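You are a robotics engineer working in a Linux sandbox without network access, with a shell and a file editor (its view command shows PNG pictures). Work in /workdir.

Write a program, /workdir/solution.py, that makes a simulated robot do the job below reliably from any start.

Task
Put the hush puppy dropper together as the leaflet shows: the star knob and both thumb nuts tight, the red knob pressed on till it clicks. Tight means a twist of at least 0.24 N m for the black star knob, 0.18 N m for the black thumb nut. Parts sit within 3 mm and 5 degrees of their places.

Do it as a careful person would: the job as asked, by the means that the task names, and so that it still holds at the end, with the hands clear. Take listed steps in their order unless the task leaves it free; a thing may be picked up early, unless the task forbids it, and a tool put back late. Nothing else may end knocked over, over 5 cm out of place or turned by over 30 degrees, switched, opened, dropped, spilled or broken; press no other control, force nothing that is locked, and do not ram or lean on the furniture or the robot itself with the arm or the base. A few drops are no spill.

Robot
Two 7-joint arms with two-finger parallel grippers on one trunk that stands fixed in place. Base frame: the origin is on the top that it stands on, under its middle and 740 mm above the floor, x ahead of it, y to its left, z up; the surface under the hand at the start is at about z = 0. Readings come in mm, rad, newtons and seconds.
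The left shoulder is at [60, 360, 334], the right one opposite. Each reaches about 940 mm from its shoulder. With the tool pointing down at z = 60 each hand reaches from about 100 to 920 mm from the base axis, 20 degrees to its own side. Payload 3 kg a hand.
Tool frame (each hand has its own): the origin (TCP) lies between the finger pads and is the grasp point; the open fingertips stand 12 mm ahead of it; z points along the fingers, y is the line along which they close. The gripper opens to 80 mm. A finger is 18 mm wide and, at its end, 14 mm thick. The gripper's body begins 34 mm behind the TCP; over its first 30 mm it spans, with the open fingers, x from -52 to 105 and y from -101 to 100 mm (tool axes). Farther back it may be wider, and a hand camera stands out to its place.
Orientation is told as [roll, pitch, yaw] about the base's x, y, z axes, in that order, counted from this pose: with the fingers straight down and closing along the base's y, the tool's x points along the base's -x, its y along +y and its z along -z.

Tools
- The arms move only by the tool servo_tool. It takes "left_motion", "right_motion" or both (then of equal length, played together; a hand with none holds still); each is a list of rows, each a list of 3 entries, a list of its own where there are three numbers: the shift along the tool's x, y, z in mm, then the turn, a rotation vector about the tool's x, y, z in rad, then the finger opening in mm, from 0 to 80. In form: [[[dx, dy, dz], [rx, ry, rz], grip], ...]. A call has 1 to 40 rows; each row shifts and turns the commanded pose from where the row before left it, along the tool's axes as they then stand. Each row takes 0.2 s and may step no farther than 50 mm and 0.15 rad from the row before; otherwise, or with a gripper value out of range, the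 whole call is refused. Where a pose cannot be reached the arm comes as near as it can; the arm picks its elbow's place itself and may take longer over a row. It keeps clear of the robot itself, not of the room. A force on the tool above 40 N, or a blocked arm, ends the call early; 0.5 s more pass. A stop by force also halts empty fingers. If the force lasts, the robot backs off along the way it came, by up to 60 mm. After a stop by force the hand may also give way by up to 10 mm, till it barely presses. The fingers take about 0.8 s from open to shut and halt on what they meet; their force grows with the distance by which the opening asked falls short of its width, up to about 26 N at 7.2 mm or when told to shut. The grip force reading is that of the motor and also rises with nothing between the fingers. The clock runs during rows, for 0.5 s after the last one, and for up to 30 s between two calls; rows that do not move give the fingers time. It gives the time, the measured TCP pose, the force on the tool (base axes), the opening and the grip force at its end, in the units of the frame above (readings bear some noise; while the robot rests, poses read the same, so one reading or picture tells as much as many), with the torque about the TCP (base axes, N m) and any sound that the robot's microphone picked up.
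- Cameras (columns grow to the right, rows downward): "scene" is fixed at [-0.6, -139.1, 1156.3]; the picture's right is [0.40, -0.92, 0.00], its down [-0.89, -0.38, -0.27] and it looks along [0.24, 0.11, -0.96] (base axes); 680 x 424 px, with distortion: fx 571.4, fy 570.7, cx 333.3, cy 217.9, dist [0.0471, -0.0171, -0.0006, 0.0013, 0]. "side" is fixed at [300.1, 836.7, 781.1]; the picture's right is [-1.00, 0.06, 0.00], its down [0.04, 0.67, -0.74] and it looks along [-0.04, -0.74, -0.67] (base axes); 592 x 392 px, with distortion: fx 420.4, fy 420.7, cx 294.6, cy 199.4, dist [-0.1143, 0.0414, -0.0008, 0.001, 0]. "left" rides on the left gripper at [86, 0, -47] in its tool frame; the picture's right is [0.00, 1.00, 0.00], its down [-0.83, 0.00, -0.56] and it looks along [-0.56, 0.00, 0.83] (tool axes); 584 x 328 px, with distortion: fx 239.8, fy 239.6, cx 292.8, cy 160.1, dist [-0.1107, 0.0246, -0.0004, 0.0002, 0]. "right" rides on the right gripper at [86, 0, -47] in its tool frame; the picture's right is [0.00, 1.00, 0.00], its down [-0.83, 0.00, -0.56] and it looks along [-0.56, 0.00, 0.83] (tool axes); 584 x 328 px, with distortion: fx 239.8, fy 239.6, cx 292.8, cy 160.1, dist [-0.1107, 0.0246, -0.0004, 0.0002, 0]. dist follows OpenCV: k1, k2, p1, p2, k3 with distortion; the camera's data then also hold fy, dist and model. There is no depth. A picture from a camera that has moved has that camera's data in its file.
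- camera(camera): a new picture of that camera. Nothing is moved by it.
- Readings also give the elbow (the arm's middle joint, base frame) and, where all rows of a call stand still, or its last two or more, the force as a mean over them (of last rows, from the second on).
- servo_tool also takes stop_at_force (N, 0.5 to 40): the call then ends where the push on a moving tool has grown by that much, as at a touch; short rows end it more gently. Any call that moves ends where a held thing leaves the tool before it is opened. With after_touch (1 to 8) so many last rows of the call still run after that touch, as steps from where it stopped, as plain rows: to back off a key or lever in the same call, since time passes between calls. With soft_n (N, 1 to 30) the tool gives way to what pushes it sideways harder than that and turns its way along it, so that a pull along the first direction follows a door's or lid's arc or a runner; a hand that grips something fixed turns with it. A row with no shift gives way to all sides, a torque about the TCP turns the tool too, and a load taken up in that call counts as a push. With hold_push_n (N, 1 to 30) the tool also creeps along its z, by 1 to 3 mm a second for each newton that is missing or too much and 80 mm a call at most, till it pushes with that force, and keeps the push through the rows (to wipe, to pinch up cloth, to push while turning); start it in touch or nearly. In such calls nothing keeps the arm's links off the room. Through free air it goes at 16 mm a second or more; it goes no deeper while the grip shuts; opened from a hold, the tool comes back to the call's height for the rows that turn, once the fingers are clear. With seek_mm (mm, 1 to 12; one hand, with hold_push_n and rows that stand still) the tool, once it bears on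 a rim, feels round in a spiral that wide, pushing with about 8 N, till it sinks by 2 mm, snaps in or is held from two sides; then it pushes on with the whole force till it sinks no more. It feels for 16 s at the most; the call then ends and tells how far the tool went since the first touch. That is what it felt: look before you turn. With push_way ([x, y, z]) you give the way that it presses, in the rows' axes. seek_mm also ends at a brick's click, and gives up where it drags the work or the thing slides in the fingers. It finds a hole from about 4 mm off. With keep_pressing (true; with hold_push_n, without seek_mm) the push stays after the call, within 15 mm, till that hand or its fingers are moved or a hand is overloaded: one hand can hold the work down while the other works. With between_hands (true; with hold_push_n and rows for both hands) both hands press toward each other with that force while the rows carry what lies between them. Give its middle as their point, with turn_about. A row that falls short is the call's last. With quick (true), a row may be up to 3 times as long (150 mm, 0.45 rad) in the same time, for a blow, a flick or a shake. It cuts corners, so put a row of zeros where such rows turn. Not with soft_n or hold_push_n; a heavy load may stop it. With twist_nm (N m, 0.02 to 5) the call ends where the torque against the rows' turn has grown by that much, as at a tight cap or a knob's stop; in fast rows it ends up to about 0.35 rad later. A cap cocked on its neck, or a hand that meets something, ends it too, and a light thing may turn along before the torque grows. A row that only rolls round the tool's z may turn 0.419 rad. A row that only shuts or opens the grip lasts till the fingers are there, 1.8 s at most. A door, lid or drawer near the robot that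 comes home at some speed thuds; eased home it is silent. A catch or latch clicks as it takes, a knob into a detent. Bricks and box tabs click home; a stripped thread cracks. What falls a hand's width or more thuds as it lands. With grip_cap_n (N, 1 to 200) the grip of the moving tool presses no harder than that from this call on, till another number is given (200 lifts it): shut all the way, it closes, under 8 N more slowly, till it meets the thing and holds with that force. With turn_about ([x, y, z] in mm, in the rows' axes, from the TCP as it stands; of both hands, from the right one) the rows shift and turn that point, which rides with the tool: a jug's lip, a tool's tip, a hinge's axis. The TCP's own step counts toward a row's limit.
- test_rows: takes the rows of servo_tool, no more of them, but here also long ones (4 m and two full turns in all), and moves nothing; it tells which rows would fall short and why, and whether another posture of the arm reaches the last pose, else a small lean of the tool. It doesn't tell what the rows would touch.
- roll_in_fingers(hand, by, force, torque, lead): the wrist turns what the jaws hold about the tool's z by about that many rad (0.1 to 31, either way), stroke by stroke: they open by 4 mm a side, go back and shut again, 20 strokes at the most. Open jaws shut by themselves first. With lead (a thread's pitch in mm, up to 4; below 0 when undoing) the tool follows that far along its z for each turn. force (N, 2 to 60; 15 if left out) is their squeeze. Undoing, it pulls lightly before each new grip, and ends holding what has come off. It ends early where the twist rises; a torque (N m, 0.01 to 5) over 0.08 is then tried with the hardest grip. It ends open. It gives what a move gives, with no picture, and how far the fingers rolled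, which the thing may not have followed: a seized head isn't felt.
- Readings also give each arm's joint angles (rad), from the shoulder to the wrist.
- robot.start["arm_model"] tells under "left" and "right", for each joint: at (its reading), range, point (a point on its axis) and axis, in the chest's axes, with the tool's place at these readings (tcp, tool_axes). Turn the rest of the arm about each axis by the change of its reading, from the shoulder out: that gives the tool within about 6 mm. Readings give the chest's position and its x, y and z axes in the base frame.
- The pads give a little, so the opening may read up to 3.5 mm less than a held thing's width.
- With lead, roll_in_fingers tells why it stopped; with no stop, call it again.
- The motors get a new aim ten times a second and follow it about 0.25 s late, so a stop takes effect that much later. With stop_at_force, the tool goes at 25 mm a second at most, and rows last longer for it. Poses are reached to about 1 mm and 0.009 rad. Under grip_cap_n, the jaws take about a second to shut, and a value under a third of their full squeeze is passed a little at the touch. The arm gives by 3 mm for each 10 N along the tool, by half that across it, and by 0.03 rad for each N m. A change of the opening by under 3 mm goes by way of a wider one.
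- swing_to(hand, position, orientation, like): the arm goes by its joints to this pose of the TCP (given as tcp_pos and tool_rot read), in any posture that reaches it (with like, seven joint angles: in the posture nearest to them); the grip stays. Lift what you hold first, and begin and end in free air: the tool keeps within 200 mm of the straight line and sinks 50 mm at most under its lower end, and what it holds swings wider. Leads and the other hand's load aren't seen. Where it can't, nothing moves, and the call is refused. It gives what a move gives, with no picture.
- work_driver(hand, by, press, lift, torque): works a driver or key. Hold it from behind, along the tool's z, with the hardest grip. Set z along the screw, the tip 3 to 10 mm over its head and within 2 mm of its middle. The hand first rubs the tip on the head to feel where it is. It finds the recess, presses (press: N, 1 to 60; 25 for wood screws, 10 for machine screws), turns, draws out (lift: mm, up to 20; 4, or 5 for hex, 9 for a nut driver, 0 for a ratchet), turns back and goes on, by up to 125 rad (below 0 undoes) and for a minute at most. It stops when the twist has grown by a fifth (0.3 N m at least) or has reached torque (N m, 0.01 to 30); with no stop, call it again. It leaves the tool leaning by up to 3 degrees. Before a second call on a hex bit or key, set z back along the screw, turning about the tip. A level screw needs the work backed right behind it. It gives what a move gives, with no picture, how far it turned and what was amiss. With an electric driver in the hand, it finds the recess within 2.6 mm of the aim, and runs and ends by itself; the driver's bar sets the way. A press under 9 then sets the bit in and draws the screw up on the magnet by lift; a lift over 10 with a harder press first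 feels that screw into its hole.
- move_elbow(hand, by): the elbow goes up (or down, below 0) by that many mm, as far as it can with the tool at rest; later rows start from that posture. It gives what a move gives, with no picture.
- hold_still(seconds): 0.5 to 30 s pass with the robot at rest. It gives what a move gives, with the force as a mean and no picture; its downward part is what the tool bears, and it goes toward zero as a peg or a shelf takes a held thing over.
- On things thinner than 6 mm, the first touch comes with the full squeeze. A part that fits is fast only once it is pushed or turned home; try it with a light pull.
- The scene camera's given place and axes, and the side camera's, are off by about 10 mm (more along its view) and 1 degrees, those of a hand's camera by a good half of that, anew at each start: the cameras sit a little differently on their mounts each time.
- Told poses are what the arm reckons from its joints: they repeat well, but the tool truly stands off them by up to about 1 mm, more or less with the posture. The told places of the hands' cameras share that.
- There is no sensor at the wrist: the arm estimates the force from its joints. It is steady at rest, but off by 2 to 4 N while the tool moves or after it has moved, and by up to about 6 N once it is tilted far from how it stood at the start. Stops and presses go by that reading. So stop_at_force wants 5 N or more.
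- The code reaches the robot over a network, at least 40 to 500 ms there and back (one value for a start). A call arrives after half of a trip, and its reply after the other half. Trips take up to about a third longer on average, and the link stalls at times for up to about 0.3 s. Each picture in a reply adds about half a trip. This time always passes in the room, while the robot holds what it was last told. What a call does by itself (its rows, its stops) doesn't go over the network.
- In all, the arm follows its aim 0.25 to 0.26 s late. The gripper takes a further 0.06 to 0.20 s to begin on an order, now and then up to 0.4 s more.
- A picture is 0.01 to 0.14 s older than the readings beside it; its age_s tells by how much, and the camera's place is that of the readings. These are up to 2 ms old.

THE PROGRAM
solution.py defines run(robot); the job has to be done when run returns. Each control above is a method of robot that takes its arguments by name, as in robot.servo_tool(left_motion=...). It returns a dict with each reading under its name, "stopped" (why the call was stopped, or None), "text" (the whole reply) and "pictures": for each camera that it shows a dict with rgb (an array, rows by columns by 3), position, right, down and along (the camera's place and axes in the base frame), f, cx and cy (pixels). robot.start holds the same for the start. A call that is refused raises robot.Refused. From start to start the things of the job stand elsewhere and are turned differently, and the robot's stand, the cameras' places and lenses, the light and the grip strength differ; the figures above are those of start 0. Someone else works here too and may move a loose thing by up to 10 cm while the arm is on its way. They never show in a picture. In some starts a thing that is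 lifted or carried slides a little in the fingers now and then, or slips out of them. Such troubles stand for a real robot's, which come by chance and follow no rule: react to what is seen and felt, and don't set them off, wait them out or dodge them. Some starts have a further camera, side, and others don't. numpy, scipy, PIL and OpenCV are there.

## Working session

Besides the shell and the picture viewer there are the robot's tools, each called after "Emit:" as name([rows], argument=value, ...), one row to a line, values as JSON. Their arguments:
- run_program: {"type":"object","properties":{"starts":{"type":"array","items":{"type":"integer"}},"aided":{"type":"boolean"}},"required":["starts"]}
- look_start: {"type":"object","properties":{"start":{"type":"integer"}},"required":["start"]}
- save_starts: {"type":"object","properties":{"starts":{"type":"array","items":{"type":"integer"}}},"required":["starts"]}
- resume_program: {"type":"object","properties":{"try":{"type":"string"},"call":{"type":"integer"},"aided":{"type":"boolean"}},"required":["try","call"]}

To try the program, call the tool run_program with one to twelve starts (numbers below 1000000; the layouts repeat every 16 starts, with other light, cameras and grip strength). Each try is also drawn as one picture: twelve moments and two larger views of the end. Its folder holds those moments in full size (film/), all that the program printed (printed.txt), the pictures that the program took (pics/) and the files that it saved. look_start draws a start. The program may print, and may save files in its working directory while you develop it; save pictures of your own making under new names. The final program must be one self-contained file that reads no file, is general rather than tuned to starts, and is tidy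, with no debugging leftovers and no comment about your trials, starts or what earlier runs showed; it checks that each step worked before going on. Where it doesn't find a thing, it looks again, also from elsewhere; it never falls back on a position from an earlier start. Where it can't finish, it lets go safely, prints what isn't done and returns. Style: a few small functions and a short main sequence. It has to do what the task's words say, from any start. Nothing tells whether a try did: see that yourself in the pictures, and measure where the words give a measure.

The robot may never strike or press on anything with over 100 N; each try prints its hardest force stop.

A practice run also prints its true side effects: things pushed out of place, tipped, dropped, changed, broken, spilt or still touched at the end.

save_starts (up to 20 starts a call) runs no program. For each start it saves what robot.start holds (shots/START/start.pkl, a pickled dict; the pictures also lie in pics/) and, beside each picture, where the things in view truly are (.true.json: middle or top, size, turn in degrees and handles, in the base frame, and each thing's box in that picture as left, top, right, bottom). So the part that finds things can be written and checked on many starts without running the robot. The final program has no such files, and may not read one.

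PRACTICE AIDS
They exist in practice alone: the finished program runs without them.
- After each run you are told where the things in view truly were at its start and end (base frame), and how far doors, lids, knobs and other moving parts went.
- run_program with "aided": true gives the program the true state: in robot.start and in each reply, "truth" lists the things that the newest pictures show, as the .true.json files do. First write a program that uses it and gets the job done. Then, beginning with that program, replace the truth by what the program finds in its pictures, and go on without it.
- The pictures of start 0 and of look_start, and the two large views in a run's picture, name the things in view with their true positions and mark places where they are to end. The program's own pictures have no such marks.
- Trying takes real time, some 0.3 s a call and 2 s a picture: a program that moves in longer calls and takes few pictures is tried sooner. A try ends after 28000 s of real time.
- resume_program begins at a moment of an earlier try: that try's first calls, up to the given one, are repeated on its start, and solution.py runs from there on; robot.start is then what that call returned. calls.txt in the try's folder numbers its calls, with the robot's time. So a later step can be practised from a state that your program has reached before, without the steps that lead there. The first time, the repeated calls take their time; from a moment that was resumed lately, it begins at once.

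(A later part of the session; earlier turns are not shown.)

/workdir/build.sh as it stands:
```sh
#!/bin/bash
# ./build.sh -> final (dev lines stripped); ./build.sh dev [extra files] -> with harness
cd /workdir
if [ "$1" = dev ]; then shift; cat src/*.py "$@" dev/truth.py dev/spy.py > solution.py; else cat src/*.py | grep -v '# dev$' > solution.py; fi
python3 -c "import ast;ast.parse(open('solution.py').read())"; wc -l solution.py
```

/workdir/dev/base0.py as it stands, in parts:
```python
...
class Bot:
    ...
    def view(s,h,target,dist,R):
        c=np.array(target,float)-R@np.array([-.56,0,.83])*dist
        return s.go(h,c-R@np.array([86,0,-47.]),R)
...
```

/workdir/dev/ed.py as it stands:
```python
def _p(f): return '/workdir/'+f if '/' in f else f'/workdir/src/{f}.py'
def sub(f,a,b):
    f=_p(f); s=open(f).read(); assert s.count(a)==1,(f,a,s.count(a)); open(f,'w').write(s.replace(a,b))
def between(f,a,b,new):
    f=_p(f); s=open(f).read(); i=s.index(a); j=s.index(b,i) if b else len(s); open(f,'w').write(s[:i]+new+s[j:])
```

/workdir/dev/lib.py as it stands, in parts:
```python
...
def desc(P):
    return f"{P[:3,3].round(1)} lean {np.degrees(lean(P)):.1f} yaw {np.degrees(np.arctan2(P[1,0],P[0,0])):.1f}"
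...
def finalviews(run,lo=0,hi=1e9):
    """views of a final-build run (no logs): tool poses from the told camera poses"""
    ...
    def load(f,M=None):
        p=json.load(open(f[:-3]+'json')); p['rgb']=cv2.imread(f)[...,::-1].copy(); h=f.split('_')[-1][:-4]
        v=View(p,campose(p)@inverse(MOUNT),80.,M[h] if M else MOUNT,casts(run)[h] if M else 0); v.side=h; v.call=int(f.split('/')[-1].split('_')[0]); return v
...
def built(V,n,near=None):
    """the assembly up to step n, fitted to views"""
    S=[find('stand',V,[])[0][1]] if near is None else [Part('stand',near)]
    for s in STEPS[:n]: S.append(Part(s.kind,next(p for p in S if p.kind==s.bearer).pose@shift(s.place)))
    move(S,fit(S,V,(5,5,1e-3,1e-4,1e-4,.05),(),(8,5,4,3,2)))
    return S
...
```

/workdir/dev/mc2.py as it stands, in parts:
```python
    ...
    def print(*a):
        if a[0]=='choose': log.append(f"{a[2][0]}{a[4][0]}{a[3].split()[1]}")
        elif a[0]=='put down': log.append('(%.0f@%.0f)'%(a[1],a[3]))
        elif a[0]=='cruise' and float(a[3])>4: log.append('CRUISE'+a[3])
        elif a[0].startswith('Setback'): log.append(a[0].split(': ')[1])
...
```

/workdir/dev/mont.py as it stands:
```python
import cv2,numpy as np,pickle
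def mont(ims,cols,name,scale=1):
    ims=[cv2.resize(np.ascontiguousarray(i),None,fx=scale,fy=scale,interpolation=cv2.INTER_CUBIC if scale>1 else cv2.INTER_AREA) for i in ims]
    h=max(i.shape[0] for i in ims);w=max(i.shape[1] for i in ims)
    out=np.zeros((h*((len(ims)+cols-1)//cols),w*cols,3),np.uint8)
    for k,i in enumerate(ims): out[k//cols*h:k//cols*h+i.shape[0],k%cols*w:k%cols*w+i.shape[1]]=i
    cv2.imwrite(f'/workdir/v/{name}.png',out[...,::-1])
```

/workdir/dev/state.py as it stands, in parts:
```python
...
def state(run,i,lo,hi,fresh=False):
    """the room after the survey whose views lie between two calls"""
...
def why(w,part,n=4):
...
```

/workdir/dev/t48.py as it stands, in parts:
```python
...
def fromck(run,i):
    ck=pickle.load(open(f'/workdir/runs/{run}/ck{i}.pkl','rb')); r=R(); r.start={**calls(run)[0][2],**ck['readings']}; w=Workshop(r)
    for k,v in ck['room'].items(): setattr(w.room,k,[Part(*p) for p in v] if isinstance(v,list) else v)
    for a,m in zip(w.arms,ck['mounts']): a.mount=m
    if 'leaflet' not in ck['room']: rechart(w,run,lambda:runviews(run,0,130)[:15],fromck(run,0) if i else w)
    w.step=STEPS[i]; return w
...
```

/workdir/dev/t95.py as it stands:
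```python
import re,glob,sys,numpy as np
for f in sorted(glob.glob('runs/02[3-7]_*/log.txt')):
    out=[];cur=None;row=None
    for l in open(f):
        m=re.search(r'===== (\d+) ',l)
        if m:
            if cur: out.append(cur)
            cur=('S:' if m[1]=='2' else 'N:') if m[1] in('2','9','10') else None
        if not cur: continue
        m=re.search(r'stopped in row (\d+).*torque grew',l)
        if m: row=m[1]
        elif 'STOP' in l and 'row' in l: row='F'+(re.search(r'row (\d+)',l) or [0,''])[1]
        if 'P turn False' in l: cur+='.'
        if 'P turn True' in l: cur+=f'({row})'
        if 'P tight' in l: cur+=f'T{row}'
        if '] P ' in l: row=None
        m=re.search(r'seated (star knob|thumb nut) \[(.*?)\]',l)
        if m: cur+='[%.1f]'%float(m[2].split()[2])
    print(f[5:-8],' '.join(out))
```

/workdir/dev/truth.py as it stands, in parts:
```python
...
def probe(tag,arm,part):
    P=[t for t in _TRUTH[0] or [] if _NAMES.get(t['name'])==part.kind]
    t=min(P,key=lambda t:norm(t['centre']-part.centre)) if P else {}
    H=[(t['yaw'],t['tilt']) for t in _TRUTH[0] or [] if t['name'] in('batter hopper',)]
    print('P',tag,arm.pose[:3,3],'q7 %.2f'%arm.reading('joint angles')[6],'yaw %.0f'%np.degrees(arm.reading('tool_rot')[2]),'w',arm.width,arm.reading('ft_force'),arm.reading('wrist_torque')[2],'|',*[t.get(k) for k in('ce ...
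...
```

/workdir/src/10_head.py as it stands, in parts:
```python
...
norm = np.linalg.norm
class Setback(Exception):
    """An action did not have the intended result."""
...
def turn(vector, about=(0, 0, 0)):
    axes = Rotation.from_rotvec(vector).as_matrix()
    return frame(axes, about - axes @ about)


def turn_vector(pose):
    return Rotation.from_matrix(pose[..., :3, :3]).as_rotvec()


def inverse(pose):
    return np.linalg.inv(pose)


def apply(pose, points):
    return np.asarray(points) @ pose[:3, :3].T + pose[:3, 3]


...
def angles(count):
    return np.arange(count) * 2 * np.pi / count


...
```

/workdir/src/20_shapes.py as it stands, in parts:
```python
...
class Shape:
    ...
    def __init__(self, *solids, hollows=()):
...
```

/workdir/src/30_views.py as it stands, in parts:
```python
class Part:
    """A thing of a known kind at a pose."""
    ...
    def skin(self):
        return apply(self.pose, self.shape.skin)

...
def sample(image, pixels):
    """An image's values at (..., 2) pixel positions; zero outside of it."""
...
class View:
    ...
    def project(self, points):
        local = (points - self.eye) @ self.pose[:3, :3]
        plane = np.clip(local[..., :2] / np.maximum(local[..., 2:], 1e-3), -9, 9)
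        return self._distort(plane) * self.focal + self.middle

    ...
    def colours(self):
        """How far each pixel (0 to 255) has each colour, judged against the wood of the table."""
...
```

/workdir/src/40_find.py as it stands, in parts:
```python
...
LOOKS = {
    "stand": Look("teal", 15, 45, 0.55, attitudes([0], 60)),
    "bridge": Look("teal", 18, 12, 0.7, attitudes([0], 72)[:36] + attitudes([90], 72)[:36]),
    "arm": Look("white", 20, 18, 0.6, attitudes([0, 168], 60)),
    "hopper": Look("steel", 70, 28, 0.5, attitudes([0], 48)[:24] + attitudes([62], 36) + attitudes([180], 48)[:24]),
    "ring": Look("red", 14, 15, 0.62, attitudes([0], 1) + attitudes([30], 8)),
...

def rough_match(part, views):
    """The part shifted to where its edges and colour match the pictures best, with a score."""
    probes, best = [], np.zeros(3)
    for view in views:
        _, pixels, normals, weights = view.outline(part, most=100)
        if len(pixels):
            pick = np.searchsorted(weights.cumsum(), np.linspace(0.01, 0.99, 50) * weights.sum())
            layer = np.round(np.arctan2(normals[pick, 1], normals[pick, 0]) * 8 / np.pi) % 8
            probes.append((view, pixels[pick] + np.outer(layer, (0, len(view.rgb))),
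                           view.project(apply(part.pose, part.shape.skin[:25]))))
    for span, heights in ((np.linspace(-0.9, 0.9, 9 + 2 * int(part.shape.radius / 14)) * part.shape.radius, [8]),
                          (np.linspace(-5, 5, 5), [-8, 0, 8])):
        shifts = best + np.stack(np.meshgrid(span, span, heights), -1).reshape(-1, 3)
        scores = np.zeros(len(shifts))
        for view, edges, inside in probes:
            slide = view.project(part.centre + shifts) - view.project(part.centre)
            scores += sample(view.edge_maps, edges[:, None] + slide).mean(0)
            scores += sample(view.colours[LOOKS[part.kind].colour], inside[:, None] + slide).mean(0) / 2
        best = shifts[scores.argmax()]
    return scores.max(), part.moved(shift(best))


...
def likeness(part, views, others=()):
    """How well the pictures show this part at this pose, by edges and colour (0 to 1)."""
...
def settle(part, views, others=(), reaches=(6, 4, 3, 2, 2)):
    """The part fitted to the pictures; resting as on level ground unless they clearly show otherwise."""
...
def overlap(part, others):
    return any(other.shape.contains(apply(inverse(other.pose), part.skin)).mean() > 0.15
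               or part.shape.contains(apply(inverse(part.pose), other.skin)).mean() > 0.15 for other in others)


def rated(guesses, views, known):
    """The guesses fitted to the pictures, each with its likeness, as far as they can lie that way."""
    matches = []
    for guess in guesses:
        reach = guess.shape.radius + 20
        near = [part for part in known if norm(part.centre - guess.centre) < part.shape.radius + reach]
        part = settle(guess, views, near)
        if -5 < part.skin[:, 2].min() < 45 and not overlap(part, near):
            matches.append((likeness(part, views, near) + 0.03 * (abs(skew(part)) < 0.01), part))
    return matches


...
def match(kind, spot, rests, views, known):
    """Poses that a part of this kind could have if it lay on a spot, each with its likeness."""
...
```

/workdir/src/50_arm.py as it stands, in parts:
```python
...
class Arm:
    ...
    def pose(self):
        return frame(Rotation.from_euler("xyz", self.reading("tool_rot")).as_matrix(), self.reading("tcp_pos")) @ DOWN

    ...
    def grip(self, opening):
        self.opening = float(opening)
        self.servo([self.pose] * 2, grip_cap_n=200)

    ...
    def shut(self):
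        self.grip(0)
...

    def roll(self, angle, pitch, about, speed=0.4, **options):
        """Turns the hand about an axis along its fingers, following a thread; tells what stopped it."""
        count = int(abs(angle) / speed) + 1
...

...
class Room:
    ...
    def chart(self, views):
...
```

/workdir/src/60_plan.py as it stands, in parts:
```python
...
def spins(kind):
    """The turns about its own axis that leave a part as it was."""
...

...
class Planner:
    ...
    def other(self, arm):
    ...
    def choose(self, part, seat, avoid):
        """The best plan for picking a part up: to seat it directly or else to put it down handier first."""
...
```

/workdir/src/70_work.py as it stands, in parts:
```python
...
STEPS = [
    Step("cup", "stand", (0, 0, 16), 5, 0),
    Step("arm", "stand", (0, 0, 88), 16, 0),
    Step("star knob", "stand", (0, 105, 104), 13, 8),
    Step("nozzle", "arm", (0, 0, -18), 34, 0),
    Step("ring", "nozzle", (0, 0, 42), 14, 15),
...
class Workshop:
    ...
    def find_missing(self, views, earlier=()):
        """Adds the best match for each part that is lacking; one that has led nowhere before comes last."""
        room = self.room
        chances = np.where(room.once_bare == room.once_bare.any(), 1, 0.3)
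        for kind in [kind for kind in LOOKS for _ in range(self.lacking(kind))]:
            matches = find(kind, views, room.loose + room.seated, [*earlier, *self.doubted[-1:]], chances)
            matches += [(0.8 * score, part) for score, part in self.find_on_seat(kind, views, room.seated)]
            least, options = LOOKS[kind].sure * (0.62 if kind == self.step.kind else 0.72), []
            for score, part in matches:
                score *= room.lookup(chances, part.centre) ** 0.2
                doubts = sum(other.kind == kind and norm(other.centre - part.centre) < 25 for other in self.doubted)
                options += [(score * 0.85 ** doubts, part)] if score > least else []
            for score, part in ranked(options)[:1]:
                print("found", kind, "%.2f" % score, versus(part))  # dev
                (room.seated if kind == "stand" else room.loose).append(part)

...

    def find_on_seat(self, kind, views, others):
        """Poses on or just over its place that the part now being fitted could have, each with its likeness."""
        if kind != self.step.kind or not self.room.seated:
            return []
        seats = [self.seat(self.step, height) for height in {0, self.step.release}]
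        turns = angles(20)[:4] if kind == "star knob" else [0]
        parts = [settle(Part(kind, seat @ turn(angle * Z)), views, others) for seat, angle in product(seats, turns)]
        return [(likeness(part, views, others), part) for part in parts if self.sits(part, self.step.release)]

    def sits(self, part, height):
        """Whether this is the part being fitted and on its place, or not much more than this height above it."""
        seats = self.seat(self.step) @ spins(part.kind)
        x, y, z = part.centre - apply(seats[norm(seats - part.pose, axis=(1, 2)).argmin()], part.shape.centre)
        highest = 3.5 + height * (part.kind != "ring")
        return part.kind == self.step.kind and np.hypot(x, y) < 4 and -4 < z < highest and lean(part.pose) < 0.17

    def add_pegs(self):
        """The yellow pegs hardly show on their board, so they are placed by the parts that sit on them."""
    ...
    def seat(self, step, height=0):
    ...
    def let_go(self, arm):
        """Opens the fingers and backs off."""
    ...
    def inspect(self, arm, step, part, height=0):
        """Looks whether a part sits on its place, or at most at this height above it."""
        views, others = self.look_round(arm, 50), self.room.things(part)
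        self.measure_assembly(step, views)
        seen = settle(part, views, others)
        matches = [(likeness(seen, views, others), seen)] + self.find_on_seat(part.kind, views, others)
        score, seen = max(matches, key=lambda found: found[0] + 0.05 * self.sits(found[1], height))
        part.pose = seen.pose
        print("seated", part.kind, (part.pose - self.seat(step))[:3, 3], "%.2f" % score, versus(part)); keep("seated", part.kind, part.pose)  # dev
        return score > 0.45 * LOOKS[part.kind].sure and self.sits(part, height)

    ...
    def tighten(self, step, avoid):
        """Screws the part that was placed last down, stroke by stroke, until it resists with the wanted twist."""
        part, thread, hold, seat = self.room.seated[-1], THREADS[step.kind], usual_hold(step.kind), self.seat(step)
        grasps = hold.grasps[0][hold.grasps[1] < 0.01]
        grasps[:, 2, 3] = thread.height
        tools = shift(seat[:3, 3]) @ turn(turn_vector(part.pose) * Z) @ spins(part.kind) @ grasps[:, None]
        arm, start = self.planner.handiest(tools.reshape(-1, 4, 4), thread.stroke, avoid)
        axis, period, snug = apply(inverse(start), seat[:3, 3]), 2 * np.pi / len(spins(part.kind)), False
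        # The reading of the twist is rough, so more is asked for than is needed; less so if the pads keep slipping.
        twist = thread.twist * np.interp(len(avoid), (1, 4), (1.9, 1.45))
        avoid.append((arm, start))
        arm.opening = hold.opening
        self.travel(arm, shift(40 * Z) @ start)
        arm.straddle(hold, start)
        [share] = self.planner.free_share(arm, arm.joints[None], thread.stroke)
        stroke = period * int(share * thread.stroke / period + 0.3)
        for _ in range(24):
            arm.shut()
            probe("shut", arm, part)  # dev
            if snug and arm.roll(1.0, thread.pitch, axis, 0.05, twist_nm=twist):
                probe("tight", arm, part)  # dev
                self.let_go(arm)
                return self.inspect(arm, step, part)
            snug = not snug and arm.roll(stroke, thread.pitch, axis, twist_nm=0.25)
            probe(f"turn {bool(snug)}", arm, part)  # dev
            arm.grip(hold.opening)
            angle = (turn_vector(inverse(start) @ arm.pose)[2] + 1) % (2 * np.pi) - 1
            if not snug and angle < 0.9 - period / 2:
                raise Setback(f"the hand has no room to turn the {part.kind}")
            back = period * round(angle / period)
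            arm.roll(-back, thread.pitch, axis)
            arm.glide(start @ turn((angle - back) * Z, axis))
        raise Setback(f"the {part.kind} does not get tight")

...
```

```bash
cd /workdir && export OMP_NUM_THREADS=1 OPENBLAS_NUM_THREADS=1; python3 dev/t80.py | sed 's/  */ /g; s/\. / /g; s/\.\]/]/g' | cut -c1-150; cat dev/t48.py | head -30
```

```text
020_start8 star knob servo +2s v50 from [109 102 136] [109 102 136] [110 102 181] -> (array([102., 98., 125]), 0) d=8
020_start9 ring servo +2s v44 from [376 -39 32] [376 -39 32] [388 -51 44] -> (array([350., -54., 18]), 18) d=38
021_start17 ring servo +2s v49 from [353 -13 32] [353 -13 32] [353 -14 42] -> (array([358., -32., 19]), 0) d=19
021_start19 arm servo +2s v50 from [334 375 23] [334 375 23] [334 375 73] -> (array([309., 375., 30]), 0) d=25
021_start22 nozzle servo +6s v105 from [109 -34 48] [110 -34 98] [109 -35 140] -> (array([ 93., -45., 20]), 74) d=19
021_start22 ring servo +2s v47 from [376 -39 33] [376 -39 33] [395 -75 43] -> (array([381., -39., 18]), 19) d=39
021_start28 red knob servo +8s v154 from [ 262 -397 23] [ 325 -334 164] [ 305 -208 188] -> (array([ 405., -245., 23]), 75) d=106
021_start30 thumb nut servo +9s v116 from [185 179 12] [185 179 202] [275 161 279] -> (array([240., 169., 7]), 0) d=36
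023_start34 star knob servo +2s v42 from [ 301 -224 21] [ 301 -224 21] [ 301 -224 70] -> (array([ 300., -220., 14]), 0) d=4
023_start34 star knob servo +2s v50 from [ 301 -219 20] [ 301 -219 20] [ 300 -219 71] -> (array([ 287., -203., 16]), 75) d=21
023_start34 red knob servo +118s v94 from [ 460 -240 22] [376 63 250] [370 -95 122] -> (array([403., -24., 23]), 75) d=78
023_start35 arm servo +5s v85 from [335 376 23] [334 376 106] [334 376 105] -> (array([309., 375., 30]), 0) d=25
023_start36 arm servo +2s v42 from [413 373 22] [413 373 22] [413 373 72] -> (array([417., 371., 30]), 0) d=5
023_start36 ring servo +3s v50 from [351 -14 32] [351 -14 32] [386 -74 25] -> (array([390., -91., 11]), 0) d=17
023_start42 thumb nut servo +6s v163 from [311 78 24] [311 77 74] [310 76 267] -> (array([318., 142., 214]), 0) d=66
025_start39 ring servo +4s v50 from [352 -13 32] [352 -13 32] [407 -64 25] -> (array([410., -82., 11]), 0) d=18
025_start44 plunger servo +2s v50 from [ 448 -150 112] [ 448 -150 112] [ 449 -150 162] -> (array([ 448., -150., 72]), 0) d=1
025_start50 ring servo +8s v122 from [394 -62 22] [394 -63 138] [381 38 185] -> (array([390., -53., 15]), 11) d=91
026_start53 ring servo +2s v49 from [ 355 -112 32] [ 355 -112 32] [ 381 -148 45] -> (array([ 360., -130., 19]), 0) d=28
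026_start57 ring servo +5s v120 from [415 -86 22] [415 -86 72] [414 -85 95] -> (array([356., -83., 11]), 0) d=59
026_start58 ring servo +4s v11 from [376 -40 32] [416 -85 44] [416 -85 38] -> (array([398., -64., 11]), 0) d=27
026_start58 ring servo +9s v151 from [417 -64 21] [417 -64 90] [380 131 178] -> (array([377., 56., 22]), 31) d=75
026_start61 nozzle servo +2s v42 from [ 95 191 47] [ 95 191 47] [ 95 192 97] -> (array([100., 195., 28]), 0) d=6
026_start63 red knob servo +9s v89 from [154 -74 23] [153 -73 197] [300 -43 290] -> (array([350., 241., 23]), 75) d=288
026_start63 red knob servo +8s v202 from [358 239 27] [357 239 98] [357 238 300] -> (array([643., 58., 15]), 75) d=338
026_start65 spring swing +12s v0 from [ 413 -234 32] [447 90 237] [446 90 237] -> (array([502., 140., 9]), 90) d=75
026_start68 spring servo +8s v174 from [ 379 -133 24] [ 379 -134 114] [382 96 274] -> (array([458., -7., 17]), 90) d=127
027_start58 nozzle servo +2s v50 from [ 112 -115 49] [ 112 -115 49] [ 112 -115 99] -> (array([ 111., -108., 28]), 0) d=7
027_start68 star knob servo +2s v50 from [ 329 -210 20] [ 329 -210 20] [ 328 -209 69] -> (array([ 396., -242., 14]), 180) d=76
027_start68 ring servo +2s v42 from [402 -77 21] [402 -77 21] [402 -77 70] -> (array([395., -94., 11]), 0) d=18
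027_start68 spring servo +22s v38 from [ 415 -130 28] [410 -2 146] [410 -2 139] -> (array([392., -22., 17]), 90) d=27
027_start72 nozzle servo +3s v50 from [404 108 49] [404 108 49] [404 107 99] -> (array([296., 53., 27]), 125) d=121
027_start76 nozzle hold_ +27s v0 from [538 140 48] [217 0 192] [217 0 192] -> (array([216., 0., 98]), 0) d=1
027_start80 ring servo +1s v46 from [ 306 -162 32] [ 306 -162 32] [ 306 -162 41] -> (array([ 308., -180., 19]), 0) d=18
NOMAIN=1
exec(open('/workdir/dev/plan.py').read())
def fromck(run,i):
    ck=pickle.load(open(f'/workdir/runs/{run}/ck{i}.pkl','rb')); r=R(); r.start={**calls(run)[0][2],**ck['readings']}; w=Workshop(r)
    for k,v in ck['room'].items(): setattr(w.room,k,[Part(*p) for p in v] if isinstance(v,list) else v)
    for a,m in zip(w.arms,ck['mounts']): a.mount=m
    if 'leaflet' not in ck['room']: rechart(w,run,lambda:runviews(run,0,130)[:15],fromck(run,0) if i else w)
    w.step=STEPS[i]; return w
def spare(w,arm,tools):
    joints=arm.postures(tools)[0]; spheres,robot=arm.spheres(joints),w.planner.rest_of_robot(arm)
    s=(cdist(spheres.reshape(-1,3),robot[:,:3])-robot[:,3]).min(1).reshape(len(joints),-1)-SPHERE_RADII
    return s.min(1),s.argmin(1)
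if __name__=='__main__':
    w=fromck('021_start27',9); print([(p.kind,p.centre.round()) for p in w.room.loose+w.room.fixtures])
    part=next(p for p in w.room.loose if p.kind=='thumb nut'); hold=usual_hold('thumb nut'); G,c=hold.grasps
    for arm in w.arms:
        tools=part.pose@spins(part.kind)@G[:,None]; E=w.planner.effort(arm,hold,tools,part); S=w.planner.seating(arm,hold,G,w.seat(STEPS[9],5),part)[0]
        for g in range(len(G)):
            ok=np.flatnonzero(E[g]<BLOCKED)
            if len(ok) and abs(norm(G[g,:3,3]-9*Z)-11)<.1:
                s,i=spare(w,arm,tools[g,ok]); print(arm.side,'tilt %.0f'%np.degrees(np.arctan2(G[g,2,0],-G[g,2,2])),'seat %.1f'%S[g],*['%d:%.1f/%.0f'%(o,E[g,o],x) for o,x in zip(ok,s)])
```

```bash
cd /workdir && export OMP_NUM_THREADS=1 OPENBLAS_NUM_THREADS=1; python3 - <<'E'
exec(open('dev/ed.py').read())
sub('40_find','''        if -5 < part.skin[:, 2].min() < 45 and not overlap(part, near):
''','''        propped = any(cdist(part.skin, other.skin).min() < 4 for other in near)
        if -5 < part.skin[:, 2].min() < (300 if propped else 45) and not overlap(part, near):
''')
sub('40_find','''def rough_match(''','''def perches(kind, views, parts, count=4):
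    """Places on top of these parts over which the kind's colour shows most."""
    colour, height, size = LOOKS[kind][:3]
    cloud = np.vstack([part.skin for part in parts])
    cloud = cloud[np.argsort(-cloud[:, 2])]
    tops = cloud[np.unique(cloud[:, :2] // 8, axis=0, return_index=True)[1]]
    shares, spots = sum(sample(view.colours[colour], view.project(tops + height / 2 * Z)) / 255 for view in views), []
    for _ in range(count):
        spots.append(tops[shares.argmax()])
        shares[norm(tops - spots[-1], axis=1) < 10 + size] = -1
    return spots


def rough_match(''')
sub('70_work','''            matches += [(0.8 * score, part) for score, part in self.find_on_seat(kind, views, room.seated)]
''','''            if kind == self.step.kind and room.seated and all(score < LOOKS[kind].sure for score, _ in matches):
                matches += [(0.8 * score, part) for score, part in self.find_on_assembly(views)]
''')
between('70_work','''    def find_on_seat(''','''    def sits(''','''    def find_on_seat(self, views, others):
        """Poses on or just over its place that the part now being fitted could have, each with its likeness."""
        kind, seats = self.step.kind, [self.seat(self.step, height) for height in {0, self.step.release}]
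        turns = angles(20)[:4] if kind == "star knob" else [0]
        parts = [settle(Part(kind, seat @ turn(angle * Z)), views, others) for seat, angle in product(seats, turns)]
        return [(likeness(part, views, others), part) for part in parts if self.sits(part, self.step.release)]

    def find_on_assembly(self, views):
        """The same for a part that may also have fallen askew onto its place, or elsewhere onto the assembly."""
        kind, seated = self.step.kind, self.room.seated
        matches = self.find_on_seat(views, seated)
        for spot in [self.seat(self.step)[:3, 3], *perches(kind, views, seated)]:
            matches += match(kind, spot, LOOKS[kind].rests, views, seated)
        return matches

''')
sub('70_work','self.find_on_seat(part.kind, views, others)','self.find_on_seat(views, others)')
between('70_work','''        for _ in range(24):
            arm.shut()''','''            back = period''','''        for _ in range(28):
            arm.shut()
            probe("shut", arm, part)  # dev
            angle, speed, limit = (1.0, 0.05, twist) if stops else (stroke, 0.4, 0.25)
            stops = stops + 1 if arm.roll(angle, thread.pitch, axis, speed, twist_nm=limit) else 0
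            probe("tight" if stops == 3 else f"turn {bool(stops)}", arm, part)  # dev
            if stops == 3:
                self.let_go(arm)
                return self.inspect(arm, step, part) and (part.pose - self.seat(step))[2, 3] < 1 + 0.4 * len(avoid)
            arm.grip(hold.opening)
            angle = (turn_vector(inverse(start) @ arm.pose)[2] + 1) % (2 * np.pi) - 1
            if not stops and angle < 0.9 - period / 2:
                raise Setback(f"the hand has no room to turn the {part.kind}")
''')
sub('70_work','axis, period, snug = apply(inverse(start), seat[:3, 3]), 2 * np.pi / len(spins(part.kind)), False','axis, period, stops = apply(inverse(start), seat[:3, 3]), 2 * np.pi / len(spins(part.kind)), 0')
sub('70_work','''        """Screws the part that was placed last down, stroke by stroke, until it resists with the wanted twist."""''','''        """Screws the last part down until its twist stops three strokes in a row; tells whether it is seen home."""''')
E
cat dev/plan.py | head -50; cat > dev/t100.py <<'E'
__name__='x'
exec(open('/workdir/dev/state.py').read())
run='028_start99'
def fromfinal(run,i,lo,hi,like='027_start58'):
    w=fromck(like,0); w.room.__init__(); w.step=STEPS[i]; V0=finalviews(run,0,130)[:15]; V=finalviews(run,lo,hi)
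    fn=f'/workdir/runs/{run}/state{hi}.pkl'
    if not os.path.exists(fn):
        w.step=STEPS[0]; w.find_missing(V0); w.add_pegs(); w.room.chart(V0); w.step=STEPS[i]
        w.room.seated=built(V,i,w.room.seated[0].pose); w.room.loose=[p for p in w.room.loose if p.kind in [s.kind for s in STEPS[i+1:]]]
        w.room.chart(V)
        pickle.dump({k:[(p.kind,p.pose) for p in v] if isinstance(v,list) else v for k,v in vars(w.room).items()},open(fn,'wb'))
    for k,v in pickle.load(open(fn,'rb')).items(): setattr(w.room,k,[Part(*p) for p in v] if isinstance(v,list) else v)
    return w,V
w,V=fromfinal(run,4,730,840)
t=time.time(); w.find_missing(V); print(time.time()-t)
p=w.room.loose[-1]; print(p.kind,p.centre,p.pose[:3,2])
plan=w.planner.choose(p,w.seat(STEPS[4],15),[]); print(desc(plan.pose@plan.grasp),(plan.pose@plan.grasp)[:3,:3])
why(w,p,2)
E
python3 dev/t100.py | cut -c1-200
```

```text
# offline planning test on a run's survey
exec(open('/workdir/dev/lib.py').read())
class R: pass
import builtins
def shop(run):
    global print
    r=R(); r.start=calls(run)[0][2]; w=Workshop(r); fn=f'/workdir/runs/{run}/room.pkl'
    if not os.path.exists(fn):
        print=lambda *a:None
        V=loadviews(run,n=8)[:15]; w.find_missing(V)
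        for p in truthparts(shottruth(int(run.split('start')[1]))):
            if p.kind=='hopper' and not any(q.kind=='hopper' and norm(q.centre-p.centre)<40 for q in w.room.loose):
                builtins.print('hopper missed'); w.room.loose=[q for q in w.room.loose if q.kind!='hopper']+[Part('hopper',p.pose@turn(-X*np.radians(p.tilt),51.5*Z))]
        w.add_pegs(); w.room.chart(V); print=builtins.print
        pickle.dump({k:[(p.kind,p.pose) for p in v] if isinstance(v,list) else v for k,v in vars(w.room).items()},open(fn,'wb'))
    for k,v in pickle.load(open(fn,'rb')).items(): setattr(w.room,k,[Part(*p) for p in v] if isinstance(v,list) else v)
    rechart(w,run,lambda:loadviews(run,n=8)[:15],w)
    return w
def rechart(w,run,views,first):
    fn=f'/workdir/runs/{run}/chart2.pkl'
    if not os.path.exists(fn):
        r=Room(); r.loose,r.seated=first.room.loose,first.room.seated; r.chart(views()); pickle.dump({k:v for k,v in vars(r).items() if not isinstance(v,list)},open(fn,'wb'))
    vars(w.room).update(pickle.load(open(fn,'rb'))); w.room.once_bare=w.room.bare.copy()
if __name__=='__main__' and 'NOMAIN' not in globals():
  for run in sys.argv[1:]:
    w=shop(run); T=time.time()
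    print=lambda *a: float(a[3].split()[1])>5 and builtins.print(run[9:],*a[1:],part.centre.round(),round(np.degrees(lean(part.pose))))
    for step in STEPS:
        part=next((p for p in w.room.loose if p.kind==step.kind),None)
        if part:
            try: w.planner.choose(part,w.seat(step,step.release),[])
            except Setback as e: pass
            w.room.loose.remove(part)
        else: builtins.print(run,'no',step.kind)
        w.room.seated.append(Part(step.kind,w.seat(step)))
found stand 0.60 at [344.8 199.8   0.3] lean 0.0
found bridge 0.78 at [310.1 -35.4  16.7] lean 0.0
found arm 0.68 at [259.9 374.8   9.5] lean 0.0
found hopper 0.64 at [299.2 557.   10.2] lean 0.0
found ring 0.67 at [359.9 -30.   16.8] lean 0.0
found plunger 0.53 at [444.7  49.7  10.4] lean 0.0
found red knob 0.80 at [161.6  14.9   0.8] lean 0.0
found cup 0.80 at [374.9  83.   10.3] lean 0.0
found nozzle 0.65 at [244.8 278.9   2.4] lean 0.0
found thumb nut 0.78 at [ 398.4 -224.8   -1.5] lean 0.0
found thumb nut 0.74 at [103.8   3.4   0. ] lean 0.0
found star knob 0.72 at [ 293.8 -239.4    0.1] lean 0.0
found spring 0.88 at [151.6 103.    1.4] lean 0.0
found ring 0.58 at [336.8 201.9 122.5] lean 32.2
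7.0180699825286865
ring [335.5  202.3  124.57] [-0.51  0.16  0.85]
choose ring right total 28.3 MAKESHIFT fitter right 0.2 tilt 57 world 28 [-2.  4. 10.]
[335.5 202.3 133.6] lean 151.8 yaw -27.2 [[ 0.8  -0.53 -0.28]
 [-0.41 -0.83  0.38]
 [-0.43 -0.19 -0.88]]
8.7 left [346. 200. 143.] [ 0.3 -0.5 -0.8] {'reach': 0.6, 'floor': 0.0, 'wall': 0.0, 'solid': 102.0, 'unseen': 0.0} effort inf
8.7 left [347. 204. 143.] [ 0.4 -0.5 -0.8] {'reach': 0.6, 'floor': 0.0, 'wall': 0.0, 'solid': 102.0, 'unseen': 0.0} effort inf
8.7 right [325. 186. 134.] [ 0.2  0.  -1. ] {'reach': 0.1, 'floor': 0.0, 'wall': 0.0, 'solid': 102.0, 'unseen': 0.0} effort inf
8.7 right [329. 185. 136.] [ 0.2 -0.1 -1. ] {'reach': 0.1, 'floor': 0.0, 'wall': 0.0, 'solid': 102.0, 'unseen': 0.0} effort inf
```

```bash
cd /workdir && cat dev/x_ring.py | head -50; ls runs | sed 's/_start/ /' | awk '{a[$1]=a[$1]" "$2} END{for(k in a) print k":"a[k]}' | sort | head -20; for f in runs/01[0-6]*/log.txt; do sed -n '/===== 4 /,/===== 5 /p' $f | grep -i -e gripped -e "Setback" -e squeeze | head -5 | sed "s|^|${f:5:12} |" | cut -c1-130; done | head -50
```

```text
def run(robot):
    import os
    w = Workshop(robot); arm = w.arms[1]; start=int(os.getcwd().split('start')[-1]) if 'start' in os.getcwd() else 0
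    def thing(k='ring'): return next(p for p in truthparts(_TRUTH[0]) if p.kind==k)
    def state(s): print(s, 'w', arm.width, 'f', arm.reading('grasp_force'), 'z', arm.pose[2,3].round(1), 'rel', thing().mid-arm.pose[:3,3], thing().tilt)
    w.travel(arm, shift((300,-100,250))@DOWN); arm.look()
    for i in range(9):
        arm.look(); c = thing().mid; print('try', c, thing().tilt, thing('bridge').mid)
        if thing().tilt>6: break
        tool = shift(c+4*Z)@DOWN; arm.opening=58.
        arm.glide(shift(25*Z)@tool); arm.feel(shift(5*Z)@tool); arm.feel(tool)
        arm.grip(40, 200 if start==2 else 9); state(' gripped')
        try:
            for h in (4,5.5,7,8.5,10):
                arm.servo([shift(h*Z)@tool]); arm.call('hold_still',seconds=.7); state('  up')
                if arm.width<42: break
            arm.glide(shift(40*Z)@tool, step=8); state(' lifted')
            rel=thing().mid-arm.pose[:3,3]
            if rel[2]<-20: raise Setback('no')
            last = i==8
            goal=shift((thing('bridge').mid+(50,5,-2) if not last else thing('nozzle').mid+16.5*Z)-rel)@DOWN
            arm.glide(shift(150*Z)@tool); arm.swing(shift(100*Z)@goal); arm.glide(shift(30*Z)@goal); arm.glide(shift(20*Z)@goal,step=3); state(' carried')
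            arm.feel(shift((9 if last else 4)*Z)@goal); state(' down')
        except Setback as e: state(' lost')
        arm.grip(60); state(' open'); arm.glide(shift(80*Z)@arm.pose)
003: 0
004: 13 7
005: 13
006: 13
007: 0 1 11 12 13 15 3 4 5 7 8 9
008: 11 13
009: 11 2
010: 13
011: 13
012: 18 2
013: 18 2
014: 18 2
015: 10 11 14 2 6 8
016: 10 11
017: 0 10 12 2 3 5 6 8
018: 2
019: 2
020: 1 11 13 14 15 2 4 5 8 9
021: 16 17 19 20 22 23 25 27 28 30
022: 27
015_start11/ [180 228] gripped 5.7 25.2 [ 2.  -0.5  1.4]
015_start11/ [181 229] SETBACK with the ring: the left hand was stopped (stopped in row 3 (left hand): the held thing left the too
015_start11/ [252 336] gripped 8.7 24.4 [-0.8 -0.1  0.9]
015_start11/ [282 374] gripped 8.7 25.6 [-0.8  0.   1.2]
015_start11/ [311 410] gripped 8.7 24.7 [-0.4  0.2  0.9]
015_start14/ [214 341] gripped 8.4 24.9 [-2.2  1.   2.1]
015_start14/ [244 389] gripped 8.8 24.7 [2.1 1.1 2.1]
015_start14/ [274 436] gripped 8.8 25.0 [0.2 0.5 1.5]
015_start14/ [305 490] gripped 8.8 25.2 [-2.1  0.6  1.9]
015_start14/     raise Setback("gave up")
015_start2/l [179 242] gripped 8.6 23.0 [1.5 1.9 0.9]
015_start2/l [208 279] gripped 8.7 22.8 [1.2 0.5 1.2]
015_start2/l [238 316] gripped 8.9 22.8 [0.1 1.1 0.4]
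015_start2/l [269 361] gripped 8.7 23.3 [1.2 1.  0.1]
015_start2/l     raise Setback("gave up")
015_start6/l [181 240] gripped 8.3 30.3 [-0.6 -1.6  1.6]
015_start6/l [187 250] SETBACK with the ring: the left hand was stopped (stopped in row 7 (left hand): the held thing left the too
015_start6/l [258 352] gripped 8.6 31.0 [ 0.5 -0.7  0.6]
015_start6/l [287 385] gripped 8.6 30.9 [ 0.6 -1.  -0.5]
015_start6/l [304 410] SETBACK with the ring: the left hand was stopped (stopped in row 2 (left hand): the force on the tool passe
015_start8/l [178 203] gripped 8.8 21.3 [-0.4  0.6  2.3]
015_start8/l [182 208] SETBACK with the ring: the left hand was stopped (stopped in row 5 (left hand): the held thing left the too
015_start8/l [253 300] gripped 9.1 20.8 [0.  0.3 0.5]
015_start8/l [284 339] gripped 9.1 20.3 [-0.4 -0.7  1.8]
015_start8/l [315 378] gripped 8.8 21.4 [0.4 0.7 2. ]
```

```bash
cd /workdir && for f in runs/012_start2 runs/013_start2 runs/013_start18 runs/014_start2 runs/014_start18; do echo $f; grep -v cruise $f/log.txt | head -14 | cut -c1-130; done
```

```text
runs/012_start2
[5 7] [360. -30.  19.] [ 242.  -128.    52.5]
[7 9] try 44 [360. -30.  19.] 0
[11 16]  gripped w 46.7 f 6.0 tcp [359.9 -29.7  26.9] rel [ 0.1 -0.3 -7.9] 0
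[12 18] STOP servo_tool stopped in row 7 (right hand): the held thing left the tool; the commanded pose is now the measured one
[12 18]  lost w 44.1 f 0.0 tcp [360.1 -30.5  36.5] rel [ -0.1   0.5 -17.5] 0
[15 20]  open w 60.0 f 0.0 tcp [360.2 -30.5  36.6] rel [ -0.2   0.5 -17.6] 0
[18 23] try 44 [360. -30.  19.] 0
[22 29]  gripped w 46.5 f 5.2 tcp [360.2 -29.9  29.2] rel [-0.2 -0.1 -9.2] 3
[23 31] STOP servo_tool stopped in row 6 (right hand): the held thing left the tool; the commanded pose is now the measured one
[23 31]  lost w 44.1 f 0.0 tcp [360.1 -30.1  36. ] rel [ -0.1   0.1 -17. ] 0
[26 34]  open w 60.0 f 0.2 tcp [360.  -30.1  36.2] rel [  0.    0.1 -17.2] 0
[29 36] try 45 [360. -30.  19.] 0
[33 43]  gripped w 46.7 f 3.4 tcp [359.9 -30.4  27.2] rel [ 0.1  0.4 -7.2] 3
[34 45] STOP servo_tool stopped in row 9 (right hand): the held thing left the tool; the commanded pose is now the measured one
runs/013_start2
[5 7] [360. -30.  19.] [ 242.  -128.    52.5]
[7 8] try [360. -30.  19.] 0 [310. -35.  21.]
[10 15] STOP servo_tool stopped in row 8 (right hand): the force on the tool changed by as much as was asked; the commanded pose n
[10 15]  touch w 21.5 f 0.0 tcp [359.5 -12.2  32.3] rel [  0.5 -17.8 -14.3] 0
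[11 16]  gripped w 8.7 f 22.6 tcp [359.5 -12.3  32.5] rel [  0.5 -18.7 -13.5] 2
[14 19]  lifted w 8.7 f 23.3 tcp [360.9 -11.8  70.1] rel [  0.1 -18.2 -13.1] 1
[18 24]  carried w 8.7 f 22.4 tcp [359.1 -12.6  51.9] rel [ -0.1 -18.4 -13.9] 1
[21 27]  down w 8.7 f 23.0 tcp [360.  -11.5  32.2] rel [  0.  -18.5 -13.2] 1
[24 30]  open w 20.7 f 0.2 tcp [360.  -11.5  32.3] rel [  0.  -18.5 -13.3] 0
[27 33] try [360. -30.  19.] 0 [310. -35.  21.]
[30 38] STOP servo_tool stopped in row 8 (right hand): the force on the tool changed by as much as was asked; the commanded pose n
[30 38]  touch w 20.7 f 0.1 tcp [359.9 -12.   32.1] rel [  0.1 -18.  -14.1] 0
[31 40]  gripped w 8.7 f 22.9 tcp [359.7 -12.1  32.3] rel [  0.3 -18.9 -13.3] 0
[34 43]  lifted w 8.7 f 23.1 tcp [360.  -12.2  70.7] rel [  0.  -18.8 -13.7] 1
runs/013_start18
[5 6] [360. -30.  19.] [ 242.  -128.    52.5]
[7 8] try [360. -30.  19.] 0 [310. -35.  21.]
[11 14]  gripped w 45.9 f 28.6 tcp [359.8 -30.2  22.1] rel [ 0.2  0.2 -3.1] 1
[14 17]  lifted w 22.3 f 28.4 tcp [360.  -30.7  62.7] rel [  0.   -0.3 -10.7] 0
[18 22]  carried w 22.2 f 28.8 tcp [358.6 -30.9  49.3] rel [  1.4  -0.1 -11.3] 0
[21 24]  down w 22.2 f 28.7 tcp [359.  -30.6  33.7] rel [  1.   -0.4 -10.7] 0
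[24 27]  open w 60.1 f 0.1 tcp [359.1 -30.7  33.7] rel [  0.9  -0.3 -14.7] 0
[27 29] try [360. -31.  19.] 0 [309. -36.  21.]
[31 35]  gripped w 45.9 f 16.8 tcp [360.5 -30.7  22.6] rel [-0.5 -0.3 -3.6] 1
[32 36] STOP servo_tool stopped in row 3 (right hand): the held thing left the tool; the commanded pose is now the measured one
[35 38]  lifted w 42.1 f 0.1 tcp [359.9 -31.1  62.8] rel [  1.1   0.1 -43.8] 0
[35 38]  lost w 42.1 f 0.1 tcp [359.9 -31.1  62.8] rel [  1.1   0.1 -43.8] 0
[38 41]  open w 60.1 f 0.0 tcp [359.9 -31.1  62.8] rel [  1.1   0.1 -43.8] 0
[41 44] try [361. -31.  19.] 0 [309. -36.  21.]
runs/014_start2
[7 8] try [360. -30.  19.] 0 [310. -35.  21.]
[11 16]  gripped w 46.4 f 13.4 z 23.2 rel [ 0.1 -0.1 -4.2] 1
[13 18]   up w 46.4 f 15.0 z 26.9 rel [ 0.1  0.  -6.9] 1
[15 20]   up w 46.2 f 14.8 z 28.8 rel [ 0.   0.  -8.8] 1
[17 23]   up w 46.2 f 14.7 z 29.6 rel [ 0.   0.  -9.6] 1
[19 25]   up w 46.2 f 14.8 z 31.5 rel [  0.1   0.1 -11.5] 1
[21 27]   up w 46.2 f 14.5 z 33.1 rel [ -0.1  -0.3 -13.1] 1
[22 28] STOP servo_tool stopped in row 3 (right hand): the held thing left the tool; the commanded pose is now the measured one
[22 28]  lost w 39.7 f 0.0 z 40.5 rel [ -0.3   0.9 -21.5] 0
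[23 30]  open w 59.9 f 0.0 z 40.5 rel [ -0.2   0.9 -21.5] 0
[26 32] try [360. -29.  19.] 0 [310. -35.  21.]
[30 39]  gripped w 46.4 f 14.4 z 24.1 rel [-0.2  0.1 -4.1] 3
[32 42]   up w 46.4 f 15.6 z 26.5 rel [-0.3 -0.3 -7.5] 2
[34 44]   up w 46.2 f 15.1 z 28.8 rel [-0.6 -0.3 -7.8] 3
runs/014_start18
[7 8] try [360. -30.  19.] 0 [310. -35.  21.]
[11 15]  gripped w 46.6 f 7.9 z 23.2 rel [-0.7 -0.3 -4.2] 1
[13 18]   up w 46.5 f 10.6 z 26.8 rel [-0.5  0.3 -6.8] 1
[15 20]   up w 46.4 f 10.9 z 28.4 rel [-1.   0.  -9.4] 1
[17 23]   up w 46.2 f 10.0 z 30.1 rel [ -0.1   0.3 -11.1] 1
[19 25]   up w 46.2 f 9.7 z 30.9 rel [ -0.2  -0.1 -10.9] 0
[21 28]   up w 46.2 f 10.7 z 33.4 rel [ -0.4  -0.1 -13.4] 1
[22 29] STOP servo_tool stopped in row 3 (right hand): the held thing left the tool; the commanded pose is now the measured one
[22 29]  lost w 40.5 f 0.0 z 41.6 rel [ -0.9  -0.7 -22.6] 0
[23 30]  open w 59.5 f 0.0 z 41.5 rel [ -0.8  -0.7 -22.5] 0
[26 33] try [360. -30.  19.] 0 [310. -35.  21.]
[30 39]  gripped w 46.5 f 7.9 z 23.1 rel [ 0.5 -0.5 -4.1] 2
[32 42]   up w 46.5 f 11.2 z 26.1 rel [-0.5  0.2 -6.1] 1
[34 44]   up w 46.4 f 10.3 z 28.9 rel [ 0.3  0.2 -8.9] 1
```

Emit:
save_starts(starts=[99])

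```text
shots/99: start.pkl, pics/000_scene.true.json, pics/000_right.true.json, pics/000_left.true.json, pics/000_side.true.json
```

```bash
cd /workdir && sed -n 664,676p runs/028_start99/calls.txt; cat dev/x_opt.py
```

```text
664 901.9 s servo_tool
665 903.0 s hold_still
666 903.0 s camera
667 904.4 s servo_tool
668 905.6 s servo_tool
669 907.0 s servo_tool
670 908.2 s servo_tool
671 910.2 s servo_tool
672 911.8 s servo_tool
673 912.1 s test_rows
674 915.1 s servo_tool
675 917.0 s swing_to
676 920.0 s servo_tool
LIMIT = 3000
```

```bash
cd /workdir && export OMP_NUM_THREADS=1 OPENBLAS_NUM_THREADS=1; python3 - <<'E'
import pickle
st=pickle.load(open('shots/99/start.pkl','rb'))
room=pickle.load(open('runs/028_start99/state840.pkl','rb'))
print([k for k,_ in room['loose']],[k for k,_ in room['seated']])
pickle.dump(dict(step=4,mounts=[],readings={k:v for k,v in st.items() if k!='pictures'},room=room),open('runs/028_start99/ck4.pkl','wb'))
E
cat > dev/x_99.py <<'E'
RESUME = '/workdir/runs/028_start99/ck4.pkl'
LIMIT = 1500
SKIP = range(5, 12)
E
./build.sh dev dev/x_99.py
```

```text
['bridge', 'hopper', 'plunger', 'red knob', 'thumb nut', 'thumb nut', 'spring'] ['stand', 'cup', 'arm', 'star knob', 'nozzle']
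2055 solution.py
```

Emit:
resume_program(try="028_start99", call=671, aided=true)

```text
start 99: the program ran to its end; ended at 1210 s after 208 calls; force stops 0; side effects: none; picture: runs/030_start99/film.png
truly, at the start (base frame, mm): dropper stand middle [380.0, 200.0, 59.0], turned -90.0 degrees; white drip cup middle [375.0, 83.0, 21.0], turned -26.0 degrees; hopper arm middle [309.0, 375.0, 30.0], turned -90.0 degrees; white nozzle middle [245.0, 279.0, 28.0], turned 164.0 degrees; red sealing ring middle [360.0, -30.0, 19.0], turned -90.0 degrees; batter hopper middle [299.0, 557.0, 60.0], turned -74.0 degrees; valve plunger middle [445.0, 50.0, 72.0], turned -90.0 degrees; valve spring middle [152.0, 103.0, 16.0], turned -72.0 degrees; teal bridge middle [310.0, -35.0, 21.0], turned -90.0 degrees; black star knob middle [293.0, -239.0, 14.0], turned 77.0 degrees; black thumb nut middle [397.0, -224.0, 7.0], turned 72.0 degrees; black thumb nut middle [103.0, 4.0, 7.0], turned 36.0 degrees; red lift knob middle [162.0, 15.0, 19.0], turned -66.0 degrees; dropper leaflet middle [601.0, -35.0, 133.0], turned -91.0 degrees; yellow parts board middle [350.0, 435.0, 4.0], turned -90.0 degrees; blue napkin middle [480.0, -393.0, 25.0], its own corners [[474.0, -431.0, 5.0], [546.0, -448.0, 11.0], [532.0, -432.0, 34.0], [450.0, -332.0, 5.0]], 23% lying open
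truly, at the end (base frame, mm): dropper stand middle [381.0, 201.0, 59.0], turned -89.0 degrees; white drip cup middle [345.0, 200.0, 29.0], turned -81.0 degrees; hopper arm middle [395.0, 201.0, 110.0], turned -89.0 degrees; white nozzle middle [345.0, 200.0, 98.0], turned 43.0 degrees; red sealing ring middle [345.0, 199.0, 115.0], turned -114.0 degrees; batter hopper middle [299.0, 558.0, 60.0], turned -74.0 degrees; valve plunger middle [445.0, 50.0, 72.0], turned -90.0 degrees; valve spring middle [152.0, 103.0, 16.0], turned -72.0 degrees; teal bridge middle [310.0, -35.0, 21.0], turned -90.0 degrees; black star knob middle [451.0, 201.0, 118.0], turned -25.0 degrees; black thumb nut middle [397.0, -224.0, 7.0], turned 72.0 degrees; black thumb nut middle [103.0, 4.0, 7.0], turned 36.0 degrees; red lift knob middle [162.0, 15.0, 19.0], turned -66.0 degrees; red napkin middle [296.0, -390.0, 26.0], its own corners [[309.0, -397.0, 14.0], [371.0, -443.0, 14.0], [275.0, -378.0, 43.0], [189.0, -328.0, 1.0]], 30% lying open; yellow t-shirt middle [311.0, 808.0, 41.0], its own corners (two of the hem, then the upper outer ends) [[231.0, 820.0, 6.0], [315.0, 835.0, 5.0], [332.0, 707.0, 5.0], [257.0, 884.0, 6.0]], the middle of its top edge [394.0, 739.0, 6.0], 16% lying open; white linen tray middle [400.0, -412.0, 13.0], turned 0.0 degrees
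```

```bash
cd /workdir && dev/L 030_start99 4 | grep -v -e cruise -e adjust | cut -c1-170
```

```text
[0 0] ===== 4 ring
[56 993] pads [-0.13 0.68 2.61] 1303
[56 993] mount left [85.76 0.84 -50.12] [0.05000000074505806, 0.0, -0.07000000029802322]
[101 1059] pads [-0.55 -0.02 0.06] 1608
[101 1059] mount right [96.74 -0.91 -52.97] [-0.05000000074505806, 0.0, 0.009999999776482582]
[101 1059] found bridge 0.75 at [310.4 -35.1 15.4] lean 0.0 | err [0.4 -0.1 -0.6] tilt 0
[101 1059] found hopper 0.48 at [298.9 558.1 9.4] lean 0.0 | err [-0.1 0.1 0.9] tilt 0
[101 1059] found ring 0.60 at [337. 202.1 120.6] lean 31.5 | err [-0.2 -0.5 -0.3] tilt 32
[101 1059] found plunger 0.53 at [445.3 49.8 9.] lean 0.0 | err [0.3 -0.2 1.] tilt 0
[101 1059] found red knob 0.82 at [161.3 15.1 0.5] lean 0.0 | err [-0.7 0.1 0.1] tilt 0
[101 1059] found thumb nut 0.77 at [397.8 -224.4 -1.2] lean 0.0 | err [0.8 -0.4 -1.2] tilt 0
[101 1059] found thumb nut 0.76 at [103.4 3.4 -0.3] lean 0.0 | err [0.4 -0.6 -0.3] tilt 0
[101 1059] found spring 0.87 at [151.5 102.9 0.1] lean 0.0 | err [-0.5 -0.1 0.3] tilt 0
[101 1059] choose ring right total 28.7 MAKESHIFT fitter right 0.2 tilt 74 world 44 [-2. 4. 10.]
[122 1104] seen ring 0.76 [-0.52 0.07 0.3] at [336.5 202.2 120.9] lean 31.5 | err [-0.8 -0.4 0.] tilt 32
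[127 1112] gripped 44.7 41.9 [0.4 -0.9 0.8]
[130 1116] load [0.01 -0.01 0.02] [-0. 0.02 0.] 0.23 -> 0.25 at [336.6 201.9 171.3] lean 31.6 | err [-2.6 -1.7 4.4] tilt 31
[130 1116] put down 5.132782877826634 [371.26 -95.47 19.81] 31.60628295589922
[138 1127] load [-0. -0. 0.] [-0. -0.01 0.] 0.17 -> 0.20 at [370.7 -95.3 69.6] lean 31.5 | err [-1.6 -1.9 4.7] tilt 31
[142 1134] choose ring right total 0.4 direct fitter right 0.1 tilt 0 world 0 [19. 0. 14.]
[163 1158] seen ring 0.72 [2.15 0.75 0.22] at [376.5 -95.3 7.7] lean 0.0 | err [0.5 -0.3 -0.8] tilt 0
[168 1165] gripped 8.7 41.8 [0.2 0.8 1.5]
[171 1168] load [-0.11 -0.13 -0.75] [-0.04 0.45 0.13] 0.53 -> 0.69 at [376.2 -95.9 57.8] lean 0.5 | err [0.2 0.1 0.3] tilt 0
[187 1185] load [-0.03 -0.1 0.03] [0.03 0.01 0.02] 0.77 -> 0.77 at [346.1 200.3 166.6] lean 0.1 | err [0.1 -0.7 0.1] tilt 0
[190 1189] felt [-0.47 0.77 13.13] [-0.3 -0.7 1.2]
[190 1189] felt [-0.47 0.77 13.13] [-0.3 -0.7 1.2]
[203 1200] seated ring [-0.35 -0.05 -0.58] 0.74 at [344.7 199.6 111.6] lean 0.0 | err [-0.3 0.6 -0.9] tilt 0
[203 1200] The dropper is assembled.
[208 1210] END wall 337 cpu 39 MB 305
```

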